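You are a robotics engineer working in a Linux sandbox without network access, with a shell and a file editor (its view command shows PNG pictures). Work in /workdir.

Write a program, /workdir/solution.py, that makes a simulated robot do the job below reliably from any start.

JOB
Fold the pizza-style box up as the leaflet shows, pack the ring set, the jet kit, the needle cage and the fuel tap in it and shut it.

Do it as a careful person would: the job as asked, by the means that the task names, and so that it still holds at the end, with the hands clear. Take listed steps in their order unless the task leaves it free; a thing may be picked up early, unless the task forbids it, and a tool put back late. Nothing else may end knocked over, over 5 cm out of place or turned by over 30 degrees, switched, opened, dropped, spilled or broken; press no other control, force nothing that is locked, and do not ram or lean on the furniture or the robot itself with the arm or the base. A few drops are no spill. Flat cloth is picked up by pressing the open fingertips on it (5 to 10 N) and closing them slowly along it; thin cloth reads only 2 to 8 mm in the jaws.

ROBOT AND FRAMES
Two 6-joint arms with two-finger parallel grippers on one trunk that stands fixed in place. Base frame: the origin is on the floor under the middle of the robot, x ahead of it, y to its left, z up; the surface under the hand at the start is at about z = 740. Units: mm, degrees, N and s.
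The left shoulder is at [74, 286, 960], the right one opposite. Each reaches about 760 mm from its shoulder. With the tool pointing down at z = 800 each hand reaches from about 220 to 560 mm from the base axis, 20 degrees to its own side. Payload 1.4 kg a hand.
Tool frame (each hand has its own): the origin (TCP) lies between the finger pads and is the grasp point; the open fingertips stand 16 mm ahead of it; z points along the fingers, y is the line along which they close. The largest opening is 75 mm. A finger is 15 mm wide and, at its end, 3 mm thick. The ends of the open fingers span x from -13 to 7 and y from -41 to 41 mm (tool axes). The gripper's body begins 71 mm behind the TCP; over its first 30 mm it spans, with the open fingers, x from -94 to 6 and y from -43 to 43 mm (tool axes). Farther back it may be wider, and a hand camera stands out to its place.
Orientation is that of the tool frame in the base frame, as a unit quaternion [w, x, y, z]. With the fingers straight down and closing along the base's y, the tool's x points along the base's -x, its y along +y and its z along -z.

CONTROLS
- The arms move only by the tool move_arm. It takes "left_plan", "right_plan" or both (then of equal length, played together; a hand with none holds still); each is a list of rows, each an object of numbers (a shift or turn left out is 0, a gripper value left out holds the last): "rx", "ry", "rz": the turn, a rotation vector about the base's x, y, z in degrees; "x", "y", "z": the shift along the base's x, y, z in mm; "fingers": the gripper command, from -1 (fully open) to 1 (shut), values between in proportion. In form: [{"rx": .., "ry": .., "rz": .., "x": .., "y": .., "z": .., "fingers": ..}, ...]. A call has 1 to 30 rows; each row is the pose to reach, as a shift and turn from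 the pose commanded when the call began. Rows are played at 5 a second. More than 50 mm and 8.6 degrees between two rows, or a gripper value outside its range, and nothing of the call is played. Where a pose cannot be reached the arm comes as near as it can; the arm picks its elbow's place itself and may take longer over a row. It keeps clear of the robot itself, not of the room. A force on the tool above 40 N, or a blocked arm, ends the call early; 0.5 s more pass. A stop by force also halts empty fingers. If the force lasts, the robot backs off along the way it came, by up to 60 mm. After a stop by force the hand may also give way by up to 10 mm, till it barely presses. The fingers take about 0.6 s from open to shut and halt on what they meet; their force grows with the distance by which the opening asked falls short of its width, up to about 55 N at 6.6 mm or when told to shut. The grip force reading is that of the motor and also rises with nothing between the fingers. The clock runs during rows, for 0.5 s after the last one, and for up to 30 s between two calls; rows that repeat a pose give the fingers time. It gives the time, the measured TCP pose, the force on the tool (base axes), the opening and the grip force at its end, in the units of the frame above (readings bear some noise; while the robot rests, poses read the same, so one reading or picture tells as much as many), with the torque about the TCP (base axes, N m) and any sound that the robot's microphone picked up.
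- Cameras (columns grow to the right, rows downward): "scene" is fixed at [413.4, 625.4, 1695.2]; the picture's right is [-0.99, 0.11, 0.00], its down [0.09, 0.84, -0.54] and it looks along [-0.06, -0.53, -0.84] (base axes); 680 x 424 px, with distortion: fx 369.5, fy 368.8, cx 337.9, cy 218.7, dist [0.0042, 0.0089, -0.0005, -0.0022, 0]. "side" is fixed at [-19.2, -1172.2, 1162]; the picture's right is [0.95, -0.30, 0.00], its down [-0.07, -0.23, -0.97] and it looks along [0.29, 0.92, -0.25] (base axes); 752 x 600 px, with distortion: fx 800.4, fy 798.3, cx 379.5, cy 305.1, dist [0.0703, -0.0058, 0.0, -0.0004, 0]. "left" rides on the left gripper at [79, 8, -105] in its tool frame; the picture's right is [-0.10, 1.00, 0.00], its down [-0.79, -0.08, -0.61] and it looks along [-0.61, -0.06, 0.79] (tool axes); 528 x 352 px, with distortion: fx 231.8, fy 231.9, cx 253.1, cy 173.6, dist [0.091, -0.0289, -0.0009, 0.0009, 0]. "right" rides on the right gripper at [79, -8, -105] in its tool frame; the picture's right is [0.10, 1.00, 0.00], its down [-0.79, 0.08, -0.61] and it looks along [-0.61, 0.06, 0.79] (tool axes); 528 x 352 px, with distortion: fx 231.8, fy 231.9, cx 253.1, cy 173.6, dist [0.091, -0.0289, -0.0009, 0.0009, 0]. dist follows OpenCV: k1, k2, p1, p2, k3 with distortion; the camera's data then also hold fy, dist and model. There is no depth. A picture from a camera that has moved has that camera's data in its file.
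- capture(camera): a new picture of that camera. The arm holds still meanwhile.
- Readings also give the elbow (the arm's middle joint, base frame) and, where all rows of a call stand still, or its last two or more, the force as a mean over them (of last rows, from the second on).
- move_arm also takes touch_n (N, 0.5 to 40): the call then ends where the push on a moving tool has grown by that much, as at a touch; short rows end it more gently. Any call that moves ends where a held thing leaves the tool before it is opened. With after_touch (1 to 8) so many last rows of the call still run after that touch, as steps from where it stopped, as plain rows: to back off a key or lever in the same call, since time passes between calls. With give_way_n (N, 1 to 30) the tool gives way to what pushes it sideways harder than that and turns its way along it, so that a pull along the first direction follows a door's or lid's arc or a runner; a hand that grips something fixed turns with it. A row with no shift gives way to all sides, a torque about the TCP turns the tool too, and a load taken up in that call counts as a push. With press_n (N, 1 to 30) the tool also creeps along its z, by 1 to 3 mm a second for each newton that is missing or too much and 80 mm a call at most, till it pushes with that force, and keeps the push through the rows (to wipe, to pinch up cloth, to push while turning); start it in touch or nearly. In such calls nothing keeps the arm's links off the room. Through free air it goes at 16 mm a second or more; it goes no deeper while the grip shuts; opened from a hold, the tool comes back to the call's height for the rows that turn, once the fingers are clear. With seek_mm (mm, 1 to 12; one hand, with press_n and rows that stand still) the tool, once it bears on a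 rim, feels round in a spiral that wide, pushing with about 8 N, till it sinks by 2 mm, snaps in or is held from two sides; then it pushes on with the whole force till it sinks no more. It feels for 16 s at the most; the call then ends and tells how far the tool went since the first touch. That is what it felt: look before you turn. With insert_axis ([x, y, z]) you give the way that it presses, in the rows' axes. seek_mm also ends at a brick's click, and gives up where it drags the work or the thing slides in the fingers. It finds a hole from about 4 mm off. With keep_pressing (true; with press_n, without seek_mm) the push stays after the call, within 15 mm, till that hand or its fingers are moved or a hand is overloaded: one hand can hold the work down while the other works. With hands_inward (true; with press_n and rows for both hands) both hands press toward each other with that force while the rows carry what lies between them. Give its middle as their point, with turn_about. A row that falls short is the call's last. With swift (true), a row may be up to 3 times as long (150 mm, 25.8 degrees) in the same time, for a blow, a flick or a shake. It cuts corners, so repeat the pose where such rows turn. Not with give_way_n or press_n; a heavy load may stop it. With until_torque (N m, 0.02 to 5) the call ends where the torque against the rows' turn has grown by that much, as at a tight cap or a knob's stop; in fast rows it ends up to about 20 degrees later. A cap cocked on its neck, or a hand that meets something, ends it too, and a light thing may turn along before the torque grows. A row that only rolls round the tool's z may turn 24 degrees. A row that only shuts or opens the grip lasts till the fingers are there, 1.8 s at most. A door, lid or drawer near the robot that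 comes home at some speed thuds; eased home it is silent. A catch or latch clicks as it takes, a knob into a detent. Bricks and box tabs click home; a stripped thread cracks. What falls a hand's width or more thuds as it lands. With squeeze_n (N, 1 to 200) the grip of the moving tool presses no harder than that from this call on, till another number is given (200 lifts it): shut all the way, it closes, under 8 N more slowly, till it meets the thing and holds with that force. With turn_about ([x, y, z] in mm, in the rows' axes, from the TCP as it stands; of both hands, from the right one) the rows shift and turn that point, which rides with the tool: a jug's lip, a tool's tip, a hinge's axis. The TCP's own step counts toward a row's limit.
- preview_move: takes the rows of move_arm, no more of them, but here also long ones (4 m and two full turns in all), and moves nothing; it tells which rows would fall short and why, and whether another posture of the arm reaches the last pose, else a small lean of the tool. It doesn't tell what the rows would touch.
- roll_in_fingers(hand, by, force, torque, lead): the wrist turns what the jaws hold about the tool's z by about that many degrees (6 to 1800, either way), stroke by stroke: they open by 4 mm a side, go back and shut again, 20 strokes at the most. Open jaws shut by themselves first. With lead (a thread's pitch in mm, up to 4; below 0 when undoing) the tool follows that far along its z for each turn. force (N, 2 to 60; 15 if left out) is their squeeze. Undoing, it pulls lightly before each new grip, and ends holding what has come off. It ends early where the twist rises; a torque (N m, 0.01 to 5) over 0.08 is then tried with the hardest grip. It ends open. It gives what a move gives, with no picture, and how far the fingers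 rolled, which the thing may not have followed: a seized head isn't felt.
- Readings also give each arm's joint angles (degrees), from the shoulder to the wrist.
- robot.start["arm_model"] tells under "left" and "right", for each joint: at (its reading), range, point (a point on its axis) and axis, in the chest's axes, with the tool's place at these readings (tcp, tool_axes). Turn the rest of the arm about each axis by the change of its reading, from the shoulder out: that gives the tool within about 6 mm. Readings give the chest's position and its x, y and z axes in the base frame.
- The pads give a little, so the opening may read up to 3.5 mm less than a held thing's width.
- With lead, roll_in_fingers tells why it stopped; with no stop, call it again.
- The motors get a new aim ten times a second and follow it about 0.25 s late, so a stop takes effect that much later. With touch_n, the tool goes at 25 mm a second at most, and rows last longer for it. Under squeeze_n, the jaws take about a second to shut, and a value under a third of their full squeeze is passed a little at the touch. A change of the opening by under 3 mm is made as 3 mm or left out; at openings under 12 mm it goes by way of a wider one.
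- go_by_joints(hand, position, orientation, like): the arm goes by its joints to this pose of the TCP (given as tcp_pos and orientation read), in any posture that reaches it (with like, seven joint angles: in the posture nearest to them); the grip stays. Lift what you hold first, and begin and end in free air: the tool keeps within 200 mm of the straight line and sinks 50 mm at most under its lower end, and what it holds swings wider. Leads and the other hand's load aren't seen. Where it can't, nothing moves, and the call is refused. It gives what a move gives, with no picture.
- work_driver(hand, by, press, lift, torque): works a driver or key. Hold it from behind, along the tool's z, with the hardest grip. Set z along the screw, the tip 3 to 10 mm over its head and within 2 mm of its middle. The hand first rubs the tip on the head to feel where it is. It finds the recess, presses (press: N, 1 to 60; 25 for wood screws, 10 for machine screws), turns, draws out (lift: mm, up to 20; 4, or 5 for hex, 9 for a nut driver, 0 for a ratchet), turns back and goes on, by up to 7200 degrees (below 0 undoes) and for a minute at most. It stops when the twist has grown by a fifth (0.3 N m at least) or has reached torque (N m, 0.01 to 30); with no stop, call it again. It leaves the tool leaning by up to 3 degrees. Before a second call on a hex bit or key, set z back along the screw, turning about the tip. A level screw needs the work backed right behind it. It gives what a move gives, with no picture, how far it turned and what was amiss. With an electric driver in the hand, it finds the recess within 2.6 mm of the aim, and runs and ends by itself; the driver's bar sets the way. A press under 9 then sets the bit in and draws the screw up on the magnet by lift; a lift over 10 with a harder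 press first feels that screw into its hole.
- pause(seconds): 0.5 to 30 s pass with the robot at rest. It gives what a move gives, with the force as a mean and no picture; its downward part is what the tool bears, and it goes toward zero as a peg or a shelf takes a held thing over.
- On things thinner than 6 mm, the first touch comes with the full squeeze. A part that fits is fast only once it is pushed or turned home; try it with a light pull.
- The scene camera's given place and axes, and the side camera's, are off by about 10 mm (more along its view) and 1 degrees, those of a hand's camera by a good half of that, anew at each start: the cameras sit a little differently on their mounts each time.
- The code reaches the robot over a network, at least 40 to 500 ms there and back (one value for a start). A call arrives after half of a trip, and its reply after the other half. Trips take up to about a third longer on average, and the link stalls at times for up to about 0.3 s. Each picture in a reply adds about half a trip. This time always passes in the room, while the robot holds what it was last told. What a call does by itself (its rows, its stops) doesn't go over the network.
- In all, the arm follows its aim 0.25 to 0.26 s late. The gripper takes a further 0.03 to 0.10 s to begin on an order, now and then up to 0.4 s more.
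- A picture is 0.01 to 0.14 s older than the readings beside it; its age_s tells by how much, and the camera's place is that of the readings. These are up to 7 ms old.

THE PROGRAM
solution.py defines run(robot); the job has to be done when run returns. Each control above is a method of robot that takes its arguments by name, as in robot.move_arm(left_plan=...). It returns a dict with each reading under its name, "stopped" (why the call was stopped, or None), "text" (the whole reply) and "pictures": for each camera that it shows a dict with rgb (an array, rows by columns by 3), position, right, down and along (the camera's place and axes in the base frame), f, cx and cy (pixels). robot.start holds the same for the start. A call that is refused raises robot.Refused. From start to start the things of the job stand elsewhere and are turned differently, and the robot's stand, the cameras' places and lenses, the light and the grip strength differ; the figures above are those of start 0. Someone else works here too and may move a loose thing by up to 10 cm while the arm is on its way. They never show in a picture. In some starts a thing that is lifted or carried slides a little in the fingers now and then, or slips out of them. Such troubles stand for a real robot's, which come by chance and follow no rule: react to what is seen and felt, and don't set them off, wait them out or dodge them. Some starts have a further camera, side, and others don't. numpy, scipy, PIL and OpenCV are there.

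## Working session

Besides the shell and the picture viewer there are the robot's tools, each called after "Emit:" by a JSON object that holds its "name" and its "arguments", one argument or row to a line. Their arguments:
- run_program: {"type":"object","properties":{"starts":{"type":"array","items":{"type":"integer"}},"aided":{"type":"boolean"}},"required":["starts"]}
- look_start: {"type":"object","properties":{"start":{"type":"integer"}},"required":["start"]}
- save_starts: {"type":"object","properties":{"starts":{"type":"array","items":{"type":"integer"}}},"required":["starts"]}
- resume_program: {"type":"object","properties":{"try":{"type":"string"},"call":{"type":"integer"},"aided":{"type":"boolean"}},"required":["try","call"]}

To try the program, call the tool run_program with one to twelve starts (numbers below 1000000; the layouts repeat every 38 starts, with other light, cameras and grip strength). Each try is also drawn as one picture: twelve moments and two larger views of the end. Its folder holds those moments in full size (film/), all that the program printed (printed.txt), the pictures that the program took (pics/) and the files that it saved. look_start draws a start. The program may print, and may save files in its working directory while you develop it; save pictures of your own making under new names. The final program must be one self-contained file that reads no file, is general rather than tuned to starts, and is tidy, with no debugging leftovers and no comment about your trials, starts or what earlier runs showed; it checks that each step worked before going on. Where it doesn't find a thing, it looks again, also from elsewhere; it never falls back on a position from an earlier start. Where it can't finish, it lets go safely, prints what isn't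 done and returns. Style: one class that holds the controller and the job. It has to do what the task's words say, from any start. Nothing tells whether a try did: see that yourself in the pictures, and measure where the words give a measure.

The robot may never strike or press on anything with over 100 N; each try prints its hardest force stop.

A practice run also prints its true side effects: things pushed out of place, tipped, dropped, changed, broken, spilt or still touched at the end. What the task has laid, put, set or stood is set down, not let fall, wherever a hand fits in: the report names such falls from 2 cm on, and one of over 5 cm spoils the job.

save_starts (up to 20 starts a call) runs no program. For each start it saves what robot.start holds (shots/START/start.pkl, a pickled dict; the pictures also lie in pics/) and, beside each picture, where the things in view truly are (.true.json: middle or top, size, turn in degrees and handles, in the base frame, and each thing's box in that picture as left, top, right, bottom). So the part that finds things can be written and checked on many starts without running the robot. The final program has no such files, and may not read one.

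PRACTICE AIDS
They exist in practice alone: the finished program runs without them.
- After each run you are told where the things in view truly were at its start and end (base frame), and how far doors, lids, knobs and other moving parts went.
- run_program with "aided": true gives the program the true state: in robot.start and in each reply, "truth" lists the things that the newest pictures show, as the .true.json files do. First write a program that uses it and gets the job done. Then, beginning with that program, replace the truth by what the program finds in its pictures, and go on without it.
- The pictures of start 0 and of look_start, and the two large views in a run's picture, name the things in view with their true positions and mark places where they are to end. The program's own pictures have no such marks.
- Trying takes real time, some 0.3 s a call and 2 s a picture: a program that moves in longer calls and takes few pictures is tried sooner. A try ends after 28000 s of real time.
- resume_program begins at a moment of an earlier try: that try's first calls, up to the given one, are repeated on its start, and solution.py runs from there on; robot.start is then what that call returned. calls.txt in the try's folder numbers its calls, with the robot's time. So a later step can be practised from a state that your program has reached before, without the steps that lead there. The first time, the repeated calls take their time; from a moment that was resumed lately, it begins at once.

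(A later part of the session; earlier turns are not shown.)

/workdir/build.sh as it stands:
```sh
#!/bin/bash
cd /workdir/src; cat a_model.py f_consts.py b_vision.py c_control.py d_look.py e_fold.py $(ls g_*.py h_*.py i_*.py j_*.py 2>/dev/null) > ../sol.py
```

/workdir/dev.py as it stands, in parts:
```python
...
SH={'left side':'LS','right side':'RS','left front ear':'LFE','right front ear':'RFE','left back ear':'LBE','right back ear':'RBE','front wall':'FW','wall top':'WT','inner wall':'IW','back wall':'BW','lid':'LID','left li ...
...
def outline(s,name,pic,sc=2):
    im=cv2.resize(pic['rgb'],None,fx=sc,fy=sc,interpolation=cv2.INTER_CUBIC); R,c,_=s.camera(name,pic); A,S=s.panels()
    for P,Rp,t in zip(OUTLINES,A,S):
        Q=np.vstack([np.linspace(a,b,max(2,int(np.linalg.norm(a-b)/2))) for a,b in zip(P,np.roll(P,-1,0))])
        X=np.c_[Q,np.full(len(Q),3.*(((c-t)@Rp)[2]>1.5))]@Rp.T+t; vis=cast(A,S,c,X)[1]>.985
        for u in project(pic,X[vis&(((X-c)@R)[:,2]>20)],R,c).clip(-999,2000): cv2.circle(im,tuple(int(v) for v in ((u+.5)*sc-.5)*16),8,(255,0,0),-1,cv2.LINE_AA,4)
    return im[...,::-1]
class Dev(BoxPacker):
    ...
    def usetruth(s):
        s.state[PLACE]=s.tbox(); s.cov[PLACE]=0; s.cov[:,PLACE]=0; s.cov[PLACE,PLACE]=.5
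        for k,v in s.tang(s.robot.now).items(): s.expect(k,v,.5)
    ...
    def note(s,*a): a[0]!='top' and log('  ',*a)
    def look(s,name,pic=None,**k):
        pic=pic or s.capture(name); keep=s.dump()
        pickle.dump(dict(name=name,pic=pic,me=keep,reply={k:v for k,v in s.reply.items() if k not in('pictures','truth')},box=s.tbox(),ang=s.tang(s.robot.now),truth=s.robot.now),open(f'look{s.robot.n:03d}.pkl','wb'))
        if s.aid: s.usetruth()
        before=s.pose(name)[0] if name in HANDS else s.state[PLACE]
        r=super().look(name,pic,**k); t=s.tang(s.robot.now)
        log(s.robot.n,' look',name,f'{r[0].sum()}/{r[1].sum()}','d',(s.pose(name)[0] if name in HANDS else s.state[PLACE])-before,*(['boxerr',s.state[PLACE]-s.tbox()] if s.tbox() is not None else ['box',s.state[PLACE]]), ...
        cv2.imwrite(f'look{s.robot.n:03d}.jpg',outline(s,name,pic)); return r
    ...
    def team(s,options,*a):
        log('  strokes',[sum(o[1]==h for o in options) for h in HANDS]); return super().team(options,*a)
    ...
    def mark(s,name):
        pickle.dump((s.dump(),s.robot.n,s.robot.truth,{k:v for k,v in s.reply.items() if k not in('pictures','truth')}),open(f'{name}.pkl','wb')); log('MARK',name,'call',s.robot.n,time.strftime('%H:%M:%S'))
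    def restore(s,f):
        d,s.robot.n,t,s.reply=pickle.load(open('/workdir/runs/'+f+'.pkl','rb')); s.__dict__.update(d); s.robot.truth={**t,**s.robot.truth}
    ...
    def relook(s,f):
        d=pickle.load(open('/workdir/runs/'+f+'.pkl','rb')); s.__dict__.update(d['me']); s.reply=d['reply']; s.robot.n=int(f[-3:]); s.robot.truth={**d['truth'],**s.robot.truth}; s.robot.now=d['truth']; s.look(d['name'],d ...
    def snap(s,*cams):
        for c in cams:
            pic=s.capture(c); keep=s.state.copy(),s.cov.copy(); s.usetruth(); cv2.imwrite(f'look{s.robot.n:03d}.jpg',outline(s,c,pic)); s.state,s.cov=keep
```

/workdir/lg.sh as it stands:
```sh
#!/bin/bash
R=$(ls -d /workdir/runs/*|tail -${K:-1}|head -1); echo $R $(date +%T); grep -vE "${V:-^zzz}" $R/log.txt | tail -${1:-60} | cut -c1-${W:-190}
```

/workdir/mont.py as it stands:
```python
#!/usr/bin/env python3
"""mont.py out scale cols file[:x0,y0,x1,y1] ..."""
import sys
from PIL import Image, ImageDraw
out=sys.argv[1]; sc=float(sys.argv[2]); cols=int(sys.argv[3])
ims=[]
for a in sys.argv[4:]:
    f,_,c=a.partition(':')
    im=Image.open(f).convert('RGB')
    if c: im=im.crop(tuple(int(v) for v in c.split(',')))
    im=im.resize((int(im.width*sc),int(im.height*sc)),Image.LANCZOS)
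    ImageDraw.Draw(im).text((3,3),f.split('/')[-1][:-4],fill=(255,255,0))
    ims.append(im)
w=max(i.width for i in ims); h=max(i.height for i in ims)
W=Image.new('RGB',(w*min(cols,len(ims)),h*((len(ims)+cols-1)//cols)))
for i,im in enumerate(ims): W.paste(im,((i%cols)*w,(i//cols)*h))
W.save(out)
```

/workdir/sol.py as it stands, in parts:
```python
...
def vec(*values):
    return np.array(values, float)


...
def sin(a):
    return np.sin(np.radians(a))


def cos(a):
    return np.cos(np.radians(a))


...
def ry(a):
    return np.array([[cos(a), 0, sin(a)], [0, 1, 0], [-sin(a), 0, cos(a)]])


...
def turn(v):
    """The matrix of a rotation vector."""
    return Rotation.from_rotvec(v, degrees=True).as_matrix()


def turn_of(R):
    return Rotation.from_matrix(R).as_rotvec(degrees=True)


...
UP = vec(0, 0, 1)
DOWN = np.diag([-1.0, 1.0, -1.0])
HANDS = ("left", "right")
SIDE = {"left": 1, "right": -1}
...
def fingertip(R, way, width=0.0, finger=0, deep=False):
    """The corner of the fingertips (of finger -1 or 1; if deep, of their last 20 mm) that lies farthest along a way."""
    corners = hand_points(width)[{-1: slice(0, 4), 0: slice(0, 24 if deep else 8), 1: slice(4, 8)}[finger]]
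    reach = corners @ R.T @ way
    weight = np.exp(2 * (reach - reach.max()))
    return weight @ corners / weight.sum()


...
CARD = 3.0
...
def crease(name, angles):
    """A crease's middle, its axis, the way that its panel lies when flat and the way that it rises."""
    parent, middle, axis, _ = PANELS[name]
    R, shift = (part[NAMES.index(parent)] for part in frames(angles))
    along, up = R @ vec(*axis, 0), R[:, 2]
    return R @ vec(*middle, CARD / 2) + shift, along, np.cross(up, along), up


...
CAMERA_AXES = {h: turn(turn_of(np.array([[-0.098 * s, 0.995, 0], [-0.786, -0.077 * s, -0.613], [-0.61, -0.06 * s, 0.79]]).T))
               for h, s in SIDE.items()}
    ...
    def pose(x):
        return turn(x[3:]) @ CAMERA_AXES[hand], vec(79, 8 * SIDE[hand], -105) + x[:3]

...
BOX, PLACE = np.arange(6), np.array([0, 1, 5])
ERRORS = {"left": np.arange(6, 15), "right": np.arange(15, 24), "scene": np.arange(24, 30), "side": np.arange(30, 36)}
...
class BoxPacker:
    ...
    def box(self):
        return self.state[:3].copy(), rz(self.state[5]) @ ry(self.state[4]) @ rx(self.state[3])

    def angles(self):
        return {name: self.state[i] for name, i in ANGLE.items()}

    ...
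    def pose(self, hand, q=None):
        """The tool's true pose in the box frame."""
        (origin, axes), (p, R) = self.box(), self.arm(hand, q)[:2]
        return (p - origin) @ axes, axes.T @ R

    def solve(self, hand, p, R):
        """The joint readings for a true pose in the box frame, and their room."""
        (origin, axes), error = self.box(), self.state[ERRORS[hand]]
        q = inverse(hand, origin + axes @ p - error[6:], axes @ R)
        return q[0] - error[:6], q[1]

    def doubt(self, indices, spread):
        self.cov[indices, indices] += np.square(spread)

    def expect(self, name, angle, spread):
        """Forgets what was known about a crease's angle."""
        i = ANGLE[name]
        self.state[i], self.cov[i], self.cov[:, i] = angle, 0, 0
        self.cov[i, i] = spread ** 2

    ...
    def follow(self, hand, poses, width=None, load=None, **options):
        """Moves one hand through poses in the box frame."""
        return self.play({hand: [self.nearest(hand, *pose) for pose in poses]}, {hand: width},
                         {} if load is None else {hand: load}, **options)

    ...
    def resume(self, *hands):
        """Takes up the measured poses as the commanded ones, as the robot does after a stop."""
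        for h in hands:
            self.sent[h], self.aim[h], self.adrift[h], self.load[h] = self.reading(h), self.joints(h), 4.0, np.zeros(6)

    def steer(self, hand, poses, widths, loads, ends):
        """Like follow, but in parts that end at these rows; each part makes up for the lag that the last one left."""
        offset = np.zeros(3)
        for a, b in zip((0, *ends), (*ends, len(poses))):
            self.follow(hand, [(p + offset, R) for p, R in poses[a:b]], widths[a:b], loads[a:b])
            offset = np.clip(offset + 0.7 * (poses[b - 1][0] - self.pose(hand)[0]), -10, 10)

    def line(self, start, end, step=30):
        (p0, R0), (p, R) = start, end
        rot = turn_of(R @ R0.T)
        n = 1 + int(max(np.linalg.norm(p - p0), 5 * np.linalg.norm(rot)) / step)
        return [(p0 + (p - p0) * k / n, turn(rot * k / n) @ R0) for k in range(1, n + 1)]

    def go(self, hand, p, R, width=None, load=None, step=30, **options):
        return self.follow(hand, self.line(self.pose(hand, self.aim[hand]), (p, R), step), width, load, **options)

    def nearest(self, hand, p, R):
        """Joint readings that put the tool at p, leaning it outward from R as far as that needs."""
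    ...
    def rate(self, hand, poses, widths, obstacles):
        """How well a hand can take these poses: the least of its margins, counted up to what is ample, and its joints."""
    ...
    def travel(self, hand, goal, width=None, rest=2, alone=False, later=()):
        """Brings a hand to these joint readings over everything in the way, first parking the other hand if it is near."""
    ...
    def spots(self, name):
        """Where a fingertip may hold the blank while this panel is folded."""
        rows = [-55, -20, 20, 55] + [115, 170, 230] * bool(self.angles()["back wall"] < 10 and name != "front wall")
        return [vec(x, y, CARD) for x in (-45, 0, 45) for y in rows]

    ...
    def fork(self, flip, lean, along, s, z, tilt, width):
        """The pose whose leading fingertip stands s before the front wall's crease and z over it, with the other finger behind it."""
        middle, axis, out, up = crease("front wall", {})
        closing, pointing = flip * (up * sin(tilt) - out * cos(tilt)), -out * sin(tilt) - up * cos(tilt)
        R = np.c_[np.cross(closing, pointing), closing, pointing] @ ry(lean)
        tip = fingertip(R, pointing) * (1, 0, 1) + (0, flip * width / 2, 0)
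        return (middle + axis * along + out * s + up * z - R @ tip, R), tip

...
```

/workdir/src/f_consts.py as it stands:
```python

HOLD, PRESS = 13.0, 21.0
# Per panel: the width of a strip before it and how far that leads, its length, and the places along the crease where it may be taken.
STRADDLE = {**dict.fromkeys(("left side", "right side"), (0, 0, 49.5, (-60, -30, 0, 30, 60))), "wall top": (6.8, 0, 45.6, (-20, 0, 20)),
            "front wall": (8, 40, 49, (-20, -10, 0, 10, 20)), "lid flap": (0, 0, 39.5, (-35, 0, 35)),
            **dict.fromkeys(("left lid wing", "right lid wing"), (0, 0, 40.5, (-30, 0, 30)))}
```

Emit:
{"name": "resume_program", "arguments": {
  "try": "047_start7",
  "call": 162,
  "aided": true
}}

```text
start 7: the program ran to its end; ended at 426 s after 14 calls; force stops 0; side effects: none; picture: runs/048_start7/film.png
truly, at the start (base frame, mm): pizza-style box middle [380.0, 66.0, 741.0], turned 10.0 degrees; ring set middle [274.0, -379.0, 749.0], turned 7.0 degrees; pizza-style box inside top [379.0, 67.0, 743.0], turned 10.0 degrees; jet kit middle [302.0, -273.0, 750.0], turned 102.0 degrees; needle cage middle [389.0, -245.0, 750.0], turned -100.0 degrees; fuel tap middle [463.0, -367.0, 750.0], turned -101.0 degrees; pizza-style box left side middle [270.0, 47.0, 741.0], turned to 0.0 degrees (shut 90.0, open 0.0); pizza-style box left front ear middle [289.0, -69.0, 741.0], turned to -0.0 degrees (shut 90.0, open 0.0); pizza-style box front wall middle [399.0, -49.0, 741.0], turned to -0.0 degrees (shut 90.0, open 0.0); pizza-style box wall top middle [403.0, -77.0, 741.0], turned to -0.0 degrees (shut 90.0, open 0.0); pizza-style box inner wall middle [408.0, -104.0, 741.0], turned to 0.0 degrees (shut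 90.0, open 0.0); pizza-style box left back ear middle [251.0, 161.0, 741.0], turned to 0.0 degrees (shut 90.0, open 0.0); pizza-style box back wall middle [360.0, 180.0, 741.0], turned to -0.0 degrees (shut 90.0, open 0.0); pizza-style box right side middle [489.0, 84.0, 741.0], turned to 0.0 degrees (shut 90.0, open 0.0); pizza-style box right front ear middle [508.0, -32.0, 741.0], turned to -0.0 degrees (shut 90.0, open 0.0); pizza-style box right back ear middle [470.0, 198.0, 741.0], turned to 0.0 degrees (shut 90.0, open 0.0)
truly, at the end (base frame, mm): pizza-style box middle [380.0, -22.0, 741.0], turned 6.0 degrees; ring set middle [274.0, -379.0, 749.0], turned 7.0 degrees; pizza-style box inside top [380.0, -20.0, 743.0], turned 6.0 degrees; jet kit middle [302.0, -273.0, 750.0], turned 102.0 degrees; needle cage middle [389.0, -246.0, 750.0], turned -99.0 degrees; fuel tap middle [463.0, -367.0, 750.0], turned -101.0 degrees; pizza-style box back wall middle [368.0, 94.0, 741.0], turned to -0.0 degrees (shut 90.0, open 0.0); pizza-style box inner wall middle [390.0, -120.0, 796.0], turned to 70.9 degrees (shut 90.0, open 0.0); pizza-style box wall top middle [393.0, -142.0, 784.0], turned to 35.1 degrees (shut 90.0, open 0.0); pizza-style box right back ear middle [459.0, 103.0, 765.0], turned to -3.2 degrees (shut 90.0, open 0.0); pizza-style box left front ear middle [327.0, -118.0, 771.0], turned to 86.1 degrees (shut 90.0, open 0.0); pizza-style box front wall middle [391.0, -128.0, 761.0], turned to 52.7 degrees (shut 90.0, open 0.0); pizza-style box left back ear middle [277.0, 84.0, 766.0], turned to 0.3 degrees (shut 90.0, open 0.0); pizza-style box right front ear middle [451.0, -104.0, 770.0], turned to 87.7 degrees (shut 90.0, open 0.0); pizza-style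 box lid middle [356.0, 204.0, 741.0], turned to -0.0 degrees (shut 90.0, open 0.0); pizza-style box left side middle [289.0, -31.0, 766.0], turned to 79.4 degrees (shut 90.0, open 0.0)
truly, parts that move: pizza-style box left side turns from 90 (shut) to 0 (open) degrees: 0 at the start, 0 to 92.5 on the way, 79.4 at the end; pizza-style box left front ear turns from 90 (shut) to 0 (open) degrees: -0 at the start, -0 to 124.3 on the way, 86.1 at the end; pizza-style box front wall turns from 90 (shut) to 0 (open) degrees: -0 at the start, -0 to 91.4 on the way, 52.7 at the end; pizza-style box wall top turns from 90 (shut) to 0 (open) degrees: -0 at the start, -0 to 57.4 on the way, 35.1 at the end; pizza-style box inner wall turns from 90 (shut) to 0 (open) degrees: 0 at the start, 0 to 119.7 on the way, 70.9 at the end; pizza-style box left back ear turns from 90 (shut) to 0 (open) degrees: 0 at the start, 0 to 0.3 on the way, 0.3 at the end; pizza-style box back wall turns from 90 (shut) to 0 (open) degrees: -0 at the start, -0 to -0 on the way, -0 at the end; pizza-style box right side turns from 90 (shut) to 0 (open) degrees: 0 at the start, 0 to 0 on the way, 0 at the end
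```

```bash
cd /workdir && W=230 ./lg.sh 40
```

```text
/workdir/runs/048_start7 10:05:40
start 10:04:22
145 look right 106/173 d [-0.4 1.3 -1.3] boxerr [-0. 0. -0.3] | 405 -13 11 LS=88 LFE=90 FW=90 WT=57 IW=114
[-2.8 -84.7 31.4] [[-1. 0. -0.] [0. 1. 0.] [0. 0. -1.]]
-30 [43. -88.1 153.1] (array([31.1, 27.5, 121.2, 0.6, 97.8, 17.8]), np.float64(42.287325356739665))
30 [121.1 -88.1 58.4] (array([24.4, 87.3, 16.6, 103. , 80.7, 11.9]), np.float64(-41.822705658031566))
[-54.3 -88.1 43.9] [62.6 -88.1 58.4] (array([26.2, 69.7, 52.3, 84.7, 79.9, 13.4]), np.float64(-0.2733365691487677)) 80.3784205099357
163 408s run l:[-4 117 18] e[0 0.3 -1 ] a[0 0 0] F[0 0 11] w0/40 D26 | 405 -13 11
164 411s run r:[-40 -85 39] e[14.2 2.7 -5.3] a[1 -4 -1] F[12 3 -2] w17/2 D9 | 392 -16 6 WT=54 IW=115
167 414s run r:[-41 -87 43] e[13.3 1.3 4.7] a[0 -4 0] F[-6 -3 10] w12/6 D32 | 393 -15 6 WT=56 IW=120
11.9
169 416s run r:[-42 -86 41] e[12.2 2 3.2] a[0 -4 0] F[2 -1 15] w12/6 D50 | 393 -15 6
170 418s run r:[-43 -87 40] e[11.4 1.6 1.6] a[0 -3 -1] F[3 -1 22] w12/6 D68 | 393 -15 6
171 419s run r:[-45 -87 35] e[9.4 1.1 -2.9] a[0 -3 -1] F[12 1 27] w12/6 D83 | 393 -15 6
172 421s run r:[-40 -87 44] e[0.6 -0.9 0.5] a[0 0 0] F[-4 -2 6] w12/6 D0 | 393 -15 6 ['stopped in row 4 (right hand): the arm was blocked; the commanded pose is now the measured one']
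174 424s run r:[-43 -84 46] e[11.2 3.9 8 ] a[2 -2 -1] F[-2 -4 11] w30/0 D23 | 393 -15 6 FW=88 WT=49 IW=101
175 425s run r:[-56 -87 102] e[-1.7 1.2 -6.1] a[-1 1 0] F[-2 -1 -3] w30/0 D14 | 380 -22 6 LS=79 LFE=86 RFE=88 FW=53 WT=35 IW=71
MARK front call 176 10:05:11
```

```bash
cd /workdir && ls runs/048_start7 runs/048_start7/film; python3 mont.py v/m.png 0.7 2 runs/048_start7/look165.jpg runs/048_start7/look166.jpg runs/048_start7/look173.jpg runs/048_start7/film/08*; sed -n 160,180p runs/048_start7/calls.txt | cut -c1-200
```

```text
runs/048_start7:
calls.txt
film
film.png
front.pkl
log.txt
look145.jpg
look145.pkl
look165.jpg
look166.jpg
look173.jpg
look176.jpg
pics
printed.txt
solution.py

runs/048_start7/film:
00_371s.png
01_371s.png
02_391s.png
03_391s.png
04_391s.png
05_391s.png
06_411s.png
07_411s.png
08_411s.png
09_411s.png
10_426s.png
11_426s.png
160 401.7 s move_arm
161 404.1 s move_arm
162 406.2 s move_arm
163 407.6 s move_arm
164 410.6 s move_arm
165 410.9 s capture
166 411.4 s capture
167 413.5 s move_arm
168 414.5 s move_arm
169 416.1 s move_arm
170 417.7 s move_arm
171 419.4 s move_arm
172 420.9 s move_arm
173 421.2 s capture
174 423.5 s move_arm
175 425.1 s move_arm
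176 425.4 s capture
```

View /workdir/v/m.png

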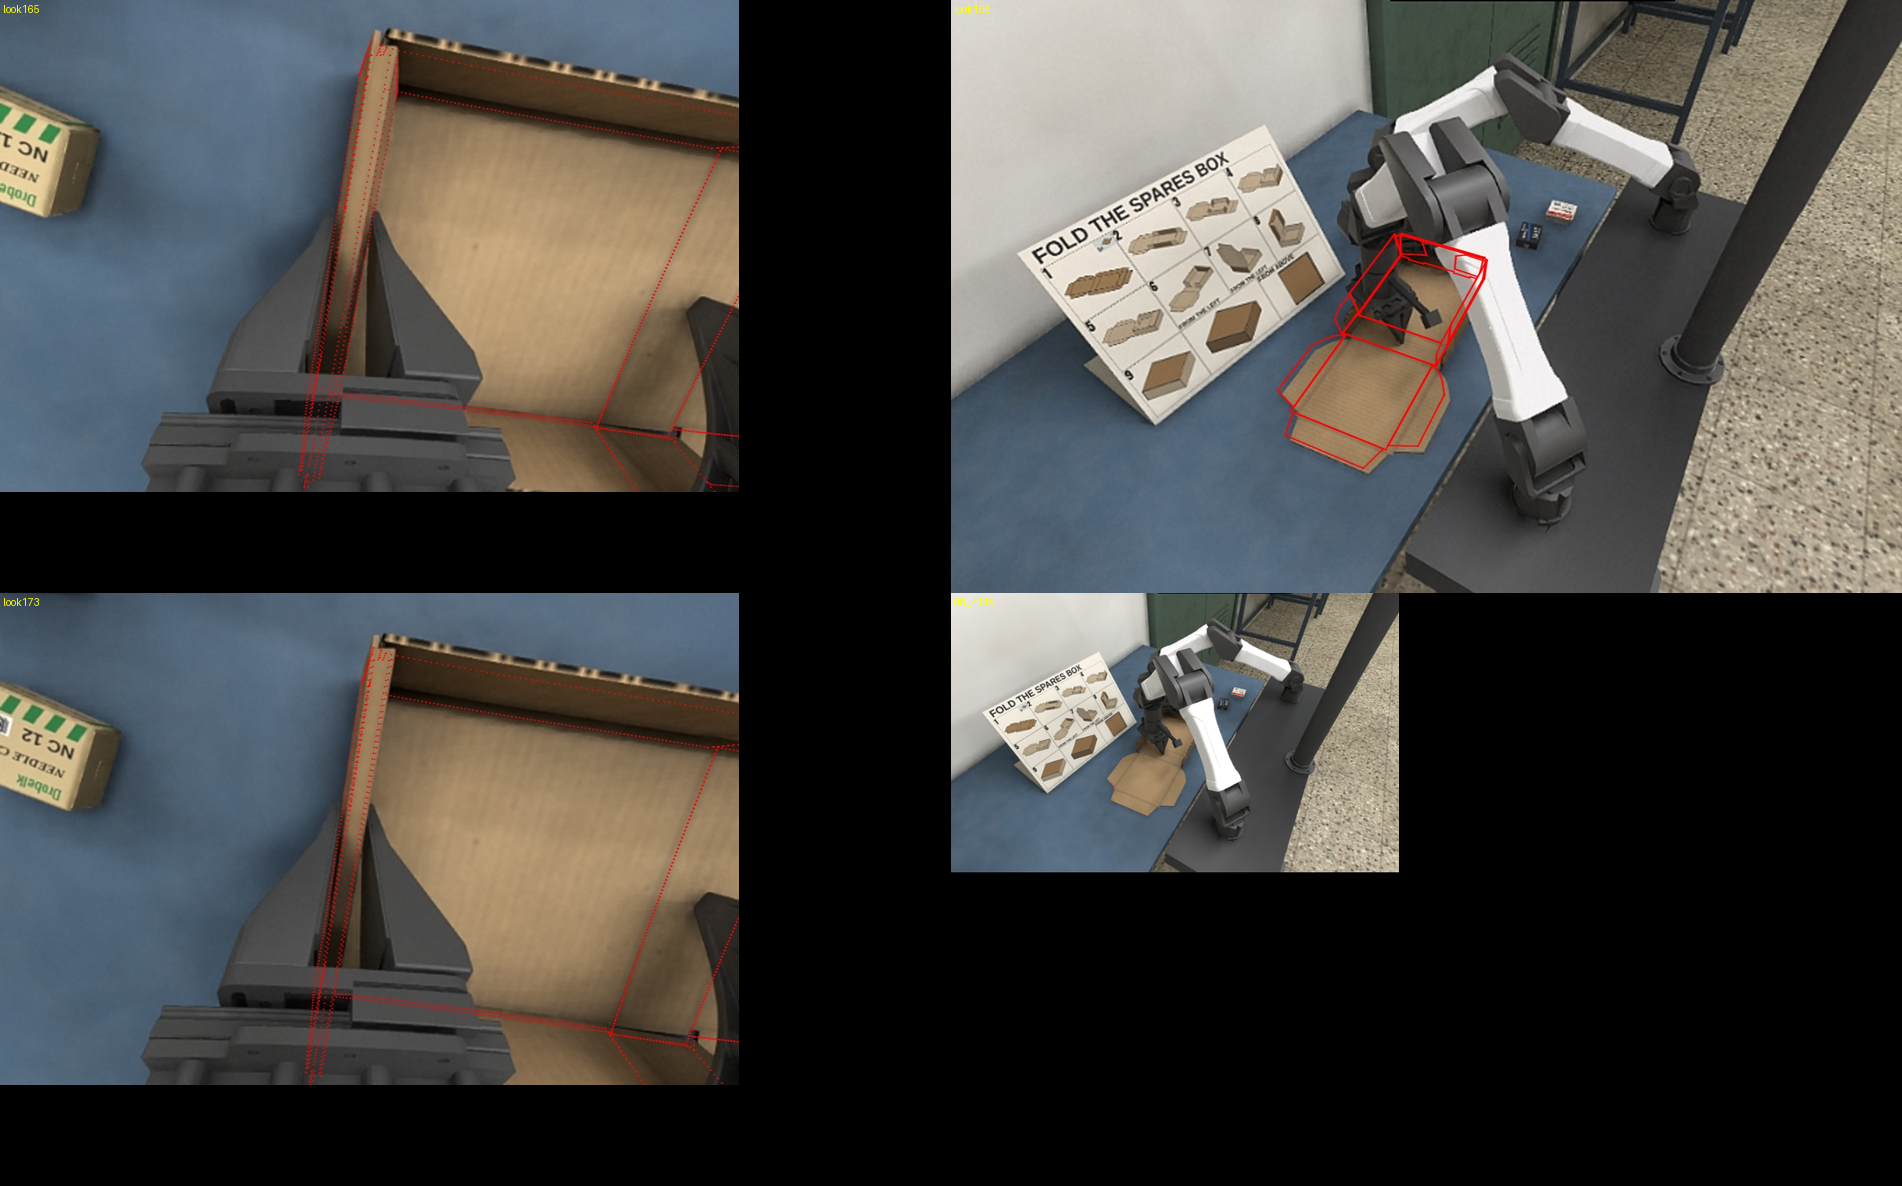

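```bash
cd /workdir && cat > t_heel.py <<'E'
from sol import *
import pickle
class R: start=pickle.load(open('shots/7/start.pkl','rb'))
s=BoxPacker(R)
for lean,z in ((24,8),(27,14),(30,21)):
  print('lean',lean)
  for x in (385,420,455):
    for yaw in (-15,0,12,25):
        row=[]
        for y in (-200,-150,-100,-50,0):
            s.state[PLACE]=x,y,yaw
            (p,Rr),tip=s.fork(1,lean,60,-9,z,0,11)
            q,room=s.solve('right',p,Rr); row.append(f'{room:5.1f}/{q[3]:.0f}')
        print(x,yaw,*row)
  print(p,p+Rr@vec(-94,0,-71),p+Rr@vec(-94,0,-62))
E
python3 t_heel.py
```

```text
lean 24
385 -15  34.3/54  34.8/53  33.9/53  31.5/54  27.9/56
385 0  29.4/59  28.9/59  27.6/60  25.4/63  22.0/66
385 12  26.5/61  25.1/63  22.9/65  19.7/68  15.1/73
385 25  24.5/63  22.1/66  18.8/69  14.2/74   7.7/80
420 -15  28.5/60  28.9/59  28.2/59  25.6/61  21.8/63
420 0  23.0/65  22.4/66  20.9/67  18.3/70  14.3/74
420 12  19.7/68  18.2/70  15.6/72  11.7/76   5.6/82
420 25  17.2/71  14.5/73  10.6/77   4.6/83  -8.6/97
455 -15  21.8/66  22.1/66  21.5/66  18.6/68  14.3/71
455 0  15.5/73  14.7/73  12.8/75   9.3/79   3.1/85
455 12  11.2/77   9.3/79   5.9/82  -0.3/88 -17.5/100
455 25   7.4/81   3.9/84  -2.7/91 -18.9/101 -39.5/101
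[-57.57075955 -88.1         26.26100381] [ 57.18081513 -88.1         52.88948685] [ 53.52018534 -88.1         44.66757773]
lean 27
385 -15  29.8/58  30.4/58  30.4/58  29.5/59  26.3/60
385 0  24.7/63  24.2/64  22.9/65  20.6/67  17.3/71
385 12  21.7/66  20.2/68  17.9/70  14.4/74   9.5/79
385 25  19.7/68  17.1/71  13.5/75   8.5/80   0.9/87
420 -15  23.8/64  24.3/64  24.0/64  22.8/65  19.9/68
420 0  18.0/70  17.4/71  15.8/72  13.1/75   8.7/79
420 12  14.4/74  12.8/75  10.0/78   5.6/82  -1.9/90
420 25  11.8/76   8.8/79   4.3/84  -3.1/91 -19.7/104
455 -15  16.8/71  17.2/71  16.6/71  14.9/73  11.5/76
455 0   9.9/78   9.0/79   6.9/81   2.9/85  -5.8/94
455 12   5.0/83   2.9/85  -1.4/89 -12.6/101 -28.4/103
455 25   0.5/88  -4.2/92 -15.7/104 -30.1/104 -50.7/104
[-56.69796077 -88.1         32.11144465] [ 59.28997798 -88.1         52.69780089] [ 55.20406348 -88.1         44.67874218]
lean 30
385 -15  25.3/63  26.0/62  26.0/62  25.2/63  23.4/65
385 0  19.9/68  19.4/69  18.0/70  15.7/72  12.2/76
385 12  16.8/71  15.2/73  12.7/75   9.0/79   3.5/84
385 25  14.7/73  11.9/76   8.0/80   2.4/86  -7.1/95
420 -15  19.0/69  19.5/68  19.3/69  18.1/70  15.8/72
420 0  12.9/75  12.2/76  10.5/77   7.6/80   2.6/85
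420 12   9.0/79   7.2/81   4.1/84  -1.0/89 -12.1/100
420 25   6.1/82   2.8/85  -2.5/91 -14.4/102 -30.5/107
455 -15  11.6/76  12.0/76  11.5/77   9.6/78   6.0/82
455 0   4.0/84   3.0/85   0.5/87  -4.5/93 -16.6/105
455 12  -1.7/90  -4.4/92 -10.6/99 -20.0/107 -39.0/106
455 25  -8.0/96 -18.1/106 -24.0/107 -40.9/107 -61.5/107
[-55.83348814 -88.1         38.91608203] [ 61.07289982 -88.1         53.4038857 ] [ 56.57289982 -88.1         45.60965706]
```

```bash
cd /workdir && cat > src/g_front.py <<'E'

    def fork(self, flip, lean, along, s, z, tilt, width):
        """The pose whose leading fingertip stands s before the front wall's crease and z over it, with the other finger behind it."""
        middle, axis, out, up = crease("front wall", {})
        closing, pointing = flip * (up * sin(tilt) - out * cos(tilt)), -out * sin(tilt) - up * cos(tilt)
        R = np.c_[np.cross(closing, pointing), closing, pointing] @ ry(lean)
        tip = fingertip(R, pointing) * (1, 0, 1) + (0, flip * width / 2, 0)
        return (middle + axis * along + out * s + up * z - R @ tip, R), tip

    def rolling(self, wall, roll, tilt, gap, force, reach):
        """The fork's place, tilt, opening and push for these angles of the front wall and of what hangs on it."""
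        top, way = wall + 0.6 * roll, wall + roll
        push = vec(-sin(way), cos(way))
        tip = 49 * vec(cos(wall), sin(wall)) + 6.8 * vec(cos(top), sin(top)) + reach * vec(cos(way), sin(way)) - push * CARD / 2
        behind = vec(cos(tilt), -sin(tilt))
        tip += behind * np.interp(way - tilt, (100, 150), (3, 0))
        width = (gap + CARD / 2 - tip @ (sin(wall), -cos(wall))) / (behind @ (sin(wall), -cos(wall)))
        return (*tip, tilt, np.clip(width, 0, 65), *(push * force), wall, roll)

    def roll_front(self):
        """Raises the front wall, lays its flaps over the ears and presses them down till their tabs click."""
        wall, bent = self.angles()["front wall"], self.angles()["wall top"] + self.angles()["inner wall"]
        first, last = (bent, 86) if bent < 86 else (bent - 12, bent - 12)
        steps = [self.rolling(wall - 8, bent - 12, 45, 14, 0, 37)]
        for share in np.linspace(0, 1, 7):
            steps.append(self.rolling(wall + (88 - wall) * share, *(np.interp(share, (0, 0.6, 1), values) for values in (
                (first, last - 4, last), (45, 38, 32), (10, 0, 0), (0.5, 2, 2), (37, 35, 30)))))
        steps += [(-26, 60, 35, 32, 0, 0, 90, 90), (-22, 46, 15, 31, 0, -4, 82, 115), (-20, 22, 0, 27, 0, -5, 88, 150)]
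        touched = ["front wall", "wall top", "inner wall", "left front ear", "right front ear"]
        picks = [steps[i] for i in (0, 2, 5, 8, -1)]
        obstacles = [self.obstacles({"front wall": wall, "wall top": top / 2, "inner wall": top / 2}, touched) for *_, wall, top in picks]
        options = []
        for hand, flip, lean, along in product(HANDS, (-1, 1), (-15, 0, 15), (44, 52, 60)):
            poses = [self.fork(flip, lean, flip * along, *step[:4])[0] for step in picks]
            score, path = self.rate(hand, poses, [step[3] for step in picks], obstacles)
            heel, room = self.solve(hand, *self.fork(flip, HEEL_LEAN, flip * along, -9, 14, 0, 11)[0])
            if min(score, room) > 0:
                options.append((score + min(room, 10) - abs(lean) / 5 - abs(along - 56) / 4, hand, path + [heel],
                                [(poses[2][0], vec(0, 4, 0))], (flip, lean, flip * along)))
        hand, grip = self.team(options, self.spots("floor"), obstacles[-1:], "reach the front wall with both hands")
        self.note(hand, grip)
        poses, tips = zip(*(self.fork(*grip, *step[:4]) for step in steps))
        loads = [np.r_[0, -step[4], step[5], tip] for step, tip in zip(steps, tips)]
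        widths = [step[3] for step in steps]
        p, R = poses[0]
        self.travel(hand, self.nearest(hand, p - R[:, 2] * 25, R), widths[0])
        self.look(hand)
        self.steer(hand, poses[:-3], widths[:-3], loads[:-3], (1, 3, 5, 7))
        for push in (0, 2, 4, 6, 6):
            rows = self.line(poses[-3], poses[-2], 35)[1:] + self.line(poses[-2], poses[-1], 25)
            self.follow(hand, rows, np.linspace(widths[-2], widths[-1], len(rows)), loads[-2], rest=0)
            self.follow(hand, [poses[-1]] * 2, None, loads[-1] - (0, 0, push, 0, 0, 0))
            if self.pose(hand)[0][2] < 52:
                break
            self.go(hand, *poses[-3], widths[-3], np.zeros(6), rest=2)
        flip, _, along = grip
        end = self.fork(flip, HEEL_LEAN, along, -9, 14, 0, 11)[0]
        self.follow(hand, self.line(poses[-1], (end[0] + UP * 10, end[1]), 30), [24, 21, 18, 16], np.zeros(6), free=True)
        self.follow(hand, [end] * 3, 12, [np.r_[-UP * f, HEEL] for f in (0, 2, 4)])
        self.note(self.grip(hand, 0, 8))
        for f in (8, 14, 20, 24):
            self.follow(hand, [end] * 3, None, [np.r_[-UP * g, HEEL] for g in (f - 4, f - 2, f)])
        self.snap(hand)
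        self.follow(hand, [end] * 4, 30, [np.r_[-UP * g, HEEL] for g in (20, 20, 10, 0)], squeeze_n=200)
        self.follow(hand, [(end[0] + UP * z, end[1]) for z in (20, 50, 70)], 30, np.zeros(6), free=True)
        self.snap(hand)
E
cat >> src/f_consts.py <<'E'
HEEL, HEEL_LEAN = vec(-94, 0, -71), 27     # the edge of the gripper's body that presses on the front wall, and the lean that takes
E
./build.sh; cat > solution.py <<'E'
import sys; sys.path.insert(0,'/workdir')
from dev import *
def run(robot):
    s=Dev(robot); s.restore('045_start7/front')
    s.usetruth(); s.roll_front(); s.mark('front')
E
```

```text
(no output)
```

Emit:
{"name": "resume_program", "arguments": {
  "try": "045_start7",
  "call": 143,
  "aided": true
}}

```text
start 7: the program ran to its end; ended at 416 s after 26 calls; force stops 0; side effects: none; picture: runs/049_start7/film.png
truly, at the start (base frame, mm): pizza-style box middle [380.0, 66.0, 741.0], turned 10.0 degrees; ring set middle [274.0, -379.0, 749.0], turned 7.0 degrees; pizza-style box inside top [379.0, 67.0, 743.0], turned 10.0 degrees; jet kit middle [302.0, -273.0, 750.0], turned 102.0 degrees; needle cage middle [389.0, -245.0, 750.0], turned -100.0 degrees; fuel tap middle [463.0, -367.0, 750.0], turned -101.0 degrees; pizza-style box left side middle [270.0, 47.0, 741.0], turned to 0.0 degrees (shut 90.0, open 0.0); pizza-style box left front ear middle [289.0, -69.0, 741.0], turned to -0.0 degrees (shut 90.0, open 0.0); pizza-style box front wall middle [399.0, -49.0, 741.0], turned to -0.0 degrees (shut 90.0, open 0.0); pizza-style box wall top middle [403.0, -77.0, 741.0], turned to -0.0 degrees (shut 90.0, open 0.0); pizza-style box inner wall middle [408.0, -104.0, 741.0], turned to 0.0 degrees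 (shut 90.0, open 0.0); pizza-style box left back ear middle [251.0, 161.0, 741.0], turned to 0.0 degrees (shut 90.0, open 0.0); pizza-style box back wall middle [360.0, 180.0, 741.0], turned to -0.0 degrees (shut 90.0, open 0.0); pizza-style box right side middle [489.0, 84.0, 741.0], turned to 0.0 degrees (shut 90.0, open 0.0); pizza-style box right front ear middle [508.0, -32.0, 741.0], turned to -0.0 degrees (shut 90.0, open 0.0); pizza-style box right back ear middle [470.0, 198.0, 741.0], turned to 0.0 degrees (shut 90.0, open 0.0)
truly, at the end (base frame, mm): pizza-style box middle [410.0, -9.0, 741.0], turned 21.0 degrees; ring set middle [274.0, -379.0, 749.0], turned 7.0 degrees; pizza-style box inside top [410.0, -7.0, 743.0], turned 21.0 degrees; jet kit middle [302.0, -273.0, 750.0], turned 102.0 degrees; needle cage middle [389.0, -246.0, 750.0], turned -99.0 degrees; fuel tap middle [463.0, -367.0, 750.0], turned -101.0 degrees; pizza-style box back wall middle [369.0, 100.0, 741.0], turned to -0.0 degrees (shut 90.0, open 0.0); pizza-style box inner wall middle [445.0, -102.0, 797.0], turned to 69.9 degrees (shut 90.0, open 0.0); pizza-style box wall top middle [453.0, -122.0, 784.0], turned to 33.7 degrees (shut 90.0, open 0.0); pizza-style box right back ear middle [456.0, 132.0, 765.0], turned to -3.2 degrees (shut 90.0, open 0.0); pizza-style box front wall middle [448.0, -108.0, 761.0], turned to 52.7 degrees (shut 90.0, open 0.0); pizza-style box left front ear middle [383.0, -115.0, 771.0], turned to 86.2 degrees (shut 90.0, open 0.0); pizza-style box right front ear middle [499.0, -70.0, 770.0], turned to 88.1 degrees (shut 90.0, open 0.0); pizza-style box left back ear middle [285.0, 68.0, 766.0], turned to 0.5 degrees (shut 90.0, open 0.0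); pizza-style box lid middle [331.0, 204.0, 741.0], turned to 0.0 degrees (shut 90.0, open 0.0); pizza-style box left side middle [325.0, -40.0, 766.0], turned to 79.4 degrees (shut 90.0, open 0.0)
truly, parts that move: pizza-style box left side turns from 90 (shut) to 0 (open) degrees: 0 at the start, 0 to 89.3 on the way, 79.4 at the end; pizza-style box left front ear turns from 90 (shut) to 0 (open) degrees: -0 at the start, -0 to 120.1 on the way, 86.2 at the end; pizza-style box front wall turns from 90 (shut) to 0 (open) degrees: -0 at the start, -0 to 91.6 on the way, 52.7 at the end; pizza-style box wall top turns from 90 (shut) to 0 (open) degrees: -0 at the start, -0 to 61.3 on the way, 33.7 at the end; pizza-style box inner wall turns from 90 (shut) to 0 (open) degrees: 0 at the start, 0 to 118.3 on the way, 69.9 at the end; pizza-style box left back ear turns from 90 (shut) to 0 (open) degrees: 0 at the start, 0 to 0.5 on the way, 0.5 at the end; pizza-style box back wall turns from 90 (shut) to 0 (open) degrees: -0 at the start, -0.2 to -0 on the way, -0 at the end; pizza-style box right side turns from 90 (shut) to 0 (open) degrees: 0 at the start, 0 to 0 on the way, 0 at the end
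```

```bash
cd /workdir && W=230 ./lg.sh 40
```

```text
/workdir/runs/049_start7 10:10:06
start 10:07:46
strokes [0, 9]
choose reach the front wall with both hands 9 44.8 right 80 234
right (1, 0, 60)
144 376s travel r:[-61 -154 73] e[-1.3 -1.8 -5.2] a[-1 0 0] F[1 2 3] w55/0 D3 | 405 -13 11
145 look right 115/215 d [-2.9 2.1 -1.1] boxerr [0.1 -0. 0.1] | 405 -13 11
146 378s roll_front r:[-63 -134 57] e[-3.7 0.8 -4.2] a[0 0 0] F[1 -1 2] w55/0 D4 | 405 -13 11
147 380s roll_front r:[-59 -116 64] e[-2.5 1.5 -3.8] a[0 0 0] F[7 -2 -3] w49/0 D6 | 405 -13 11
148 381s roll_front r:[-59 -105 64] e[-2.4 -1.2 -6.9] a[0 0 0] F[6 -3 -2] w46/0 D6 | 405 -13 11 FW=60 IW=66
149 382s roll_front r:[-60 -95 63] e[-2.7 -5.5 -6.8] a[-1 0 0] F[6 -3 0] w43/1 D6 | 405 -13 11 LFE=92 FW=71
150 384s roll_front r:[-59 -87 62] e[-2.5 -6.3 -5.4] a[-2 0 0] F[-3 -3 -1] w43/2 D16 | 405 -13 11 LFE=102 RFE=94 FW=79
151 386s roll_front r:[-60 -78 67] e[-0.3 7 27 ] a[3 0 0] F[-5 -4 19] w28/0 D41 | 405 -13 11 LS=87 LFE=120 RFE=106 FW=92
152 387s roll_front r:[-60 -78 66] e[-0.3 7.4 26.4] a[3 0 0] F[1 -3 24] w28/0 D50 | 405 -13 11
153 390s roll_front r:[-59 -95 63] e[-0.1 -6.5 -3 ] a[-2 0 0] F[0 -1 4] w33/0 D7 | 405 -13 11 LS=82 LFE=94 RFE=90 FW=76 WT=37
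154 392s roll_front r:[-59 -77 65] e[-0.1 7.9 24.7] a[4 1 0] F[-4 -4 19] w28/1 D40 | 405 -13 11 LS=88 LFE=113 RFE=109 FW=91 WT=34 IW=72
155 393s roll_front r:[-60 -77 63] e[-0.3 7.6 22.8] a[3 0 0] F[1 -1 24] w28/1 D52 | 405 -13 11 WT=36
156 396s roll_front r:[-60 -96 61] e[-0.6 -7.5 -5.1] a[-2 0 0] F[1 -1 3] w32/1 D7 | 405 -13 11 LS=84 LFE=87 RFE=87 FW=75 WT=38
157 398s roll_front r:[-61 -79 39] e[-2 5.9 -0.7] a[2 0 0] F[-6 -1 6] w26/2 D16 | 405 -13 11 LS=86 LFE=89 RFE=89 FW=89 WT=49 IW=102
158 399s roll_front r:[-63 -81 28] e[-3.5 4.5 -12 ] a[1 1 0] F[-3 2 5] w26/1 D23 | 405 -13 11 WT=53 IW=107
159 402s roll_front r:[-53 -85 40] e[-0.1 1 0.5] a[0 0 0] F[-1 0 1] w16/3 D0 | 406 -13 12 LS=88 WT=56 IW=111 ['stopped in row 6 (right hand): the held thing left the tool; the commanded pose is now the measured one']
160 403s roll_front r:[-53 -87 39] e[3.4 0.9 6.5] a[0 -1 1] F[-10 -2 9] w12/4 D26 | 407 -12 12 FW=90 WT=58 IW=116
8.5
162 406s roll_front r:[-53 -87 37] e[3.3 0.8 5.2] a[0 -1 1] F[6 3 16] w8/37 D45 | 406 -12 12 WT=61 IW=118
163 408s roll_front r:[-55 -88 36] e[1.9 0.6 3.5] a[0 -1 1] F[-1 1 22] w8/37 D63 | 406 -12 12
164 410s roll_front r:[-56 -88 34] e[0.9 0.4 1.4] a[0 0 0] F[5 2 27] w8/36 D81 | 406 -12 12
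165 411s roll_front r:[-57 -88 29] e[-0.7 0.1 -2.8] a[0 0 0] F[8 3 31] w8/36 D90 | 406 -12 12
167 414s roll_front r:[0 -72 99] e[57.1 16.5 67.3] a[3 -12 1] F[4 0 -2] w30/0 D85 | 410 -9 21 LS=80 LFE=86 FW=53 WT=34 IW=70
168 415s roll_front r:[0 -72 100] e[-0.6 1.1 -0.6] a[0 0 0] F[7 2 -1] w30/0 D0 | 410 -9 21 ['right hand out of reach, approached as far as the arm can: row 2 (row 2: joint 4 at its end (1 is at the shoulder); short by 26.0 mm and 
MARK front call 169 10:09:37
```

```bash
cd /workdir && ls runs/049_start7/pics | tail -5; python3 - <<'E'
import cv2,glob
a=cv2.imread(sorted(glob.glob('runs/049_start7/pics/*right.png'))[-2]); b=cv2.imread('runs/049_start7/look166.jpg')
a=cv2.resize(a,None,fx=2,fy=2,interpolation=cv2.INTER_CUBIC); import numpy as np
a=(255*(a/255)**0.7).astype('uint8')
cv2.imwrite('v/m.png',np.hstack([a[:,250:850],b[:,250:850]]))
E
```

```text
187_right.png
209_right.json
209_right.png
213_right.json
213_right.png
```

View /workdir/v/m.png

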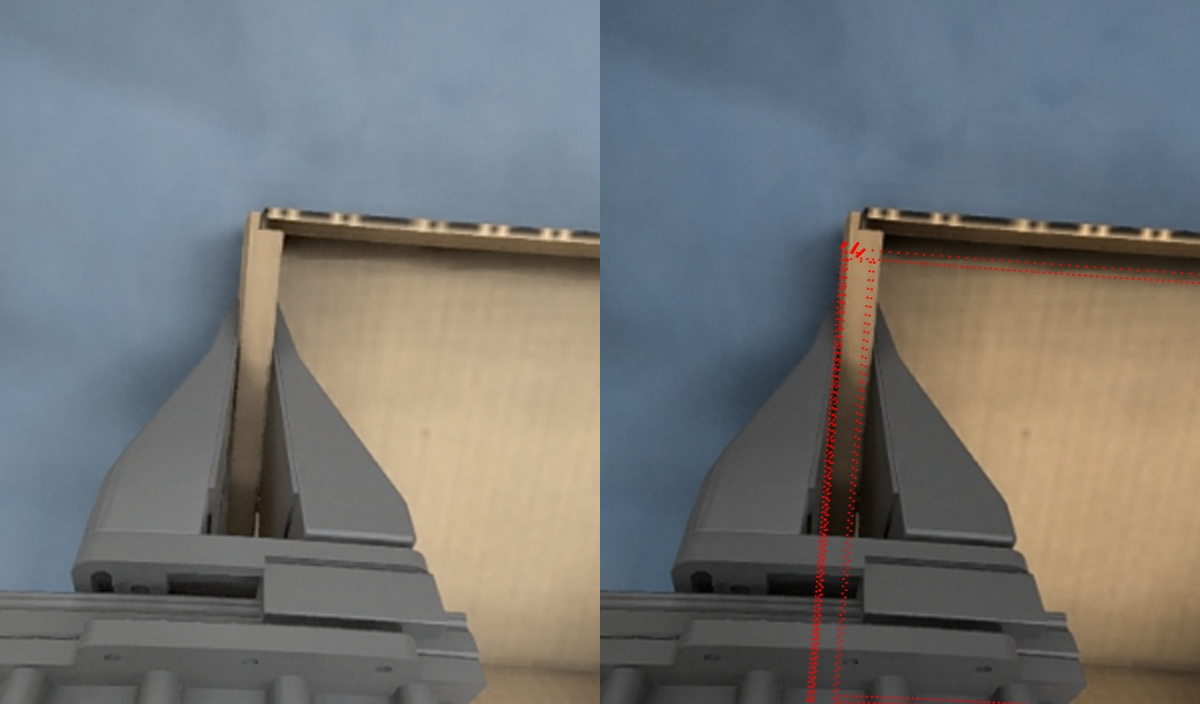

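```bash
cd /workdir && cat > t_pose.py <<'E'
# true hand pose from a saved hand picture: python3 t_pose.py run mark pic hand box(x,y,yaw) angles
from dev import *
import sys,glob
def load(run,mark,picname,hand,box,ang,width):
    class Rb: start=pickle.load(open('shots/7/start.pkl','rb'))
    s=BoxPacker(Rb); d,n,t,rep=pickle.load(open(f'runs/{run}/{mark}.pkl','rb')); s.__dict__.update(d); s.reply=dict(rep)
    j=json.load(open(f'runs/{run}/pics/{picname}.json')); pic={k:(np.array(v) if isinstance(v,list) else v) for k,v in j.items()}
    pic['rgb']=cv2.imread(f'runs/{run}/pics/{picname}.png')[...,::-1].copy()
    C=np.array([pic['right'],pic['down'],pic['along']]).T; R=turn(turn_of(C@CAMERA_AXES[hand].T)); p=pic['position']-R@vec(79,8*SIDE[hand],-105)
    x,y,z,w=Rotation.from_matrix(R).as_quat(); s.reply[hand+'_orientation']=[w,x,y,z]; s.reply[hand+'_tcp_pos']=p; s.reply[hand+'_width']=width
    s.state[PLACE]=box; s.cov[PLACE]=0; s.cov[:,PLACE]=0; s.cov[PLACE,PLACE]=.1
    for k,v in ang.items(): s.expect([n for n in SH if SH[n]==k][0],v,.5)
    s.doubt(ERRORS[hand][:6],2)
    p0,R0=s.pose(hand); r=s.look(hand,pic,spans=(30,20,12,7,4,3)); p,R=s.pose(hand)
    print(r[0].sum(),r[1].sum(),p0,p,turn_of(R0@DOWN.T),turn_of(R@DOWN.T))
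    for pt in ((0,0,16.3),(-94,0,-71),(-94,0,-62)): print(pt,p+R@pt)
    cv2.imwrite('v/m.png',outline(s,hand,pic))
if __name__=='__main__':
    load('049_start7','front','209_right','right',(406,-12,12),dict(LS=88,RS=88,FW=90,WT=61,IW=118,LFE=90,RFE=90),8)
E
python3 t_pose.py
```

```text
22 76 [-54.9 -88.3  38.5] [-49.  -86.6  37.6] [ 0.1 26.2 -0.2] [ 0.2 24.5  0.5]
(0, 0, 16.3) [-55.8 -86.6  22.8]
(-94, 0, -71) [ 66.  -85.9  63.2]
(-94, 0, -62) [ 62.3 -85.9  55. ]
```

View /workdir/v/m.png

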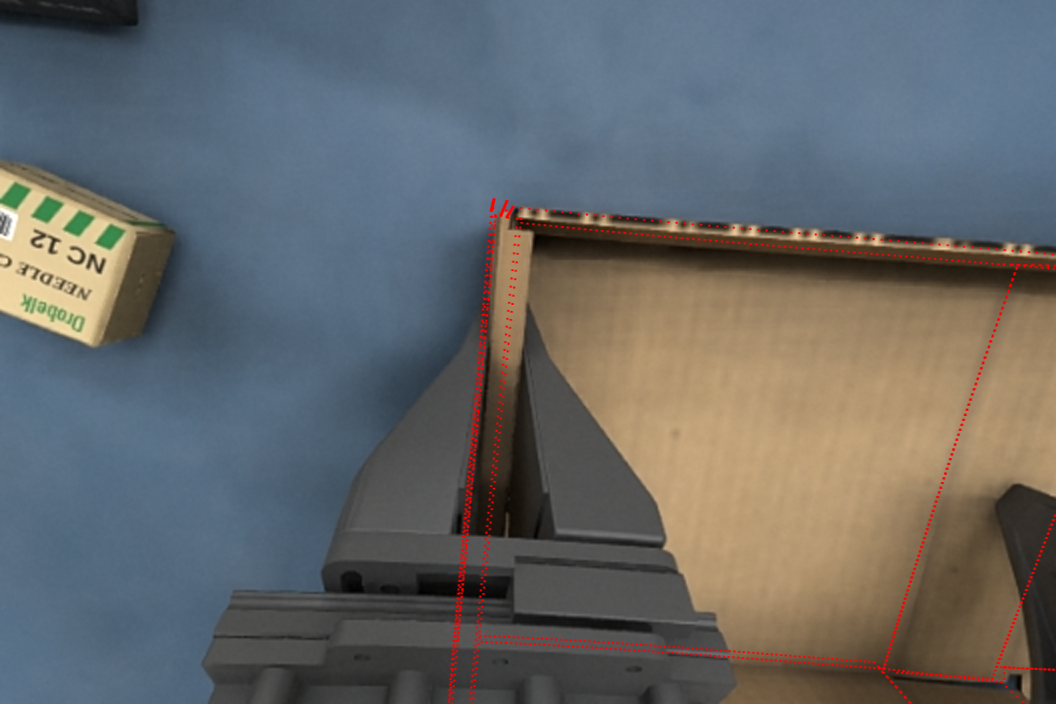

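```bash
cd /workdir && cat > solution.py <<'E'
import sys; sys.path.insert(0,'/workdir')
from dev import *
def run(robot):
    s=Dev(robot); s.relook('049_start7/look145'); s.reply=robot.start; s.robot.n=159; s.resume(*HANDS); s.usetruth()
    hand='right'; HEEL=vec(-94,0,-62)
    end=s.fork(1,24,60,-11,20,0,15)[0]
    s.follow(hand,[end]*3,15,[np.r_[-UP*f,HEEL] for f in (0,2,4)])
    for f in (8,14,20,24):
        s.follow(hand,[end]*3,None,[np.r_[-UP*g,HEEL] for g in (f-4,f-2,f)])
    s.snap(hand)
    s.follow(hand,[end]*3,11)
    s.follow(hand,[end]*3,8)
    s.snap(hand)
    s.follow(hand,[end]*4,30,[np.r_[-UP*g,HEEL] for g in (20,20,10,0)],squeeze_n=200)
    p,R=s.fork(1,10,60,-11,20,0,15)[0]
    s.follow(hand,[(p+UP*z,R) for z in (20,50,70)],30,np.zeros(6),free=True)
    s.snap(hand); s.mark('front')
E
```

```text
(no output)
```

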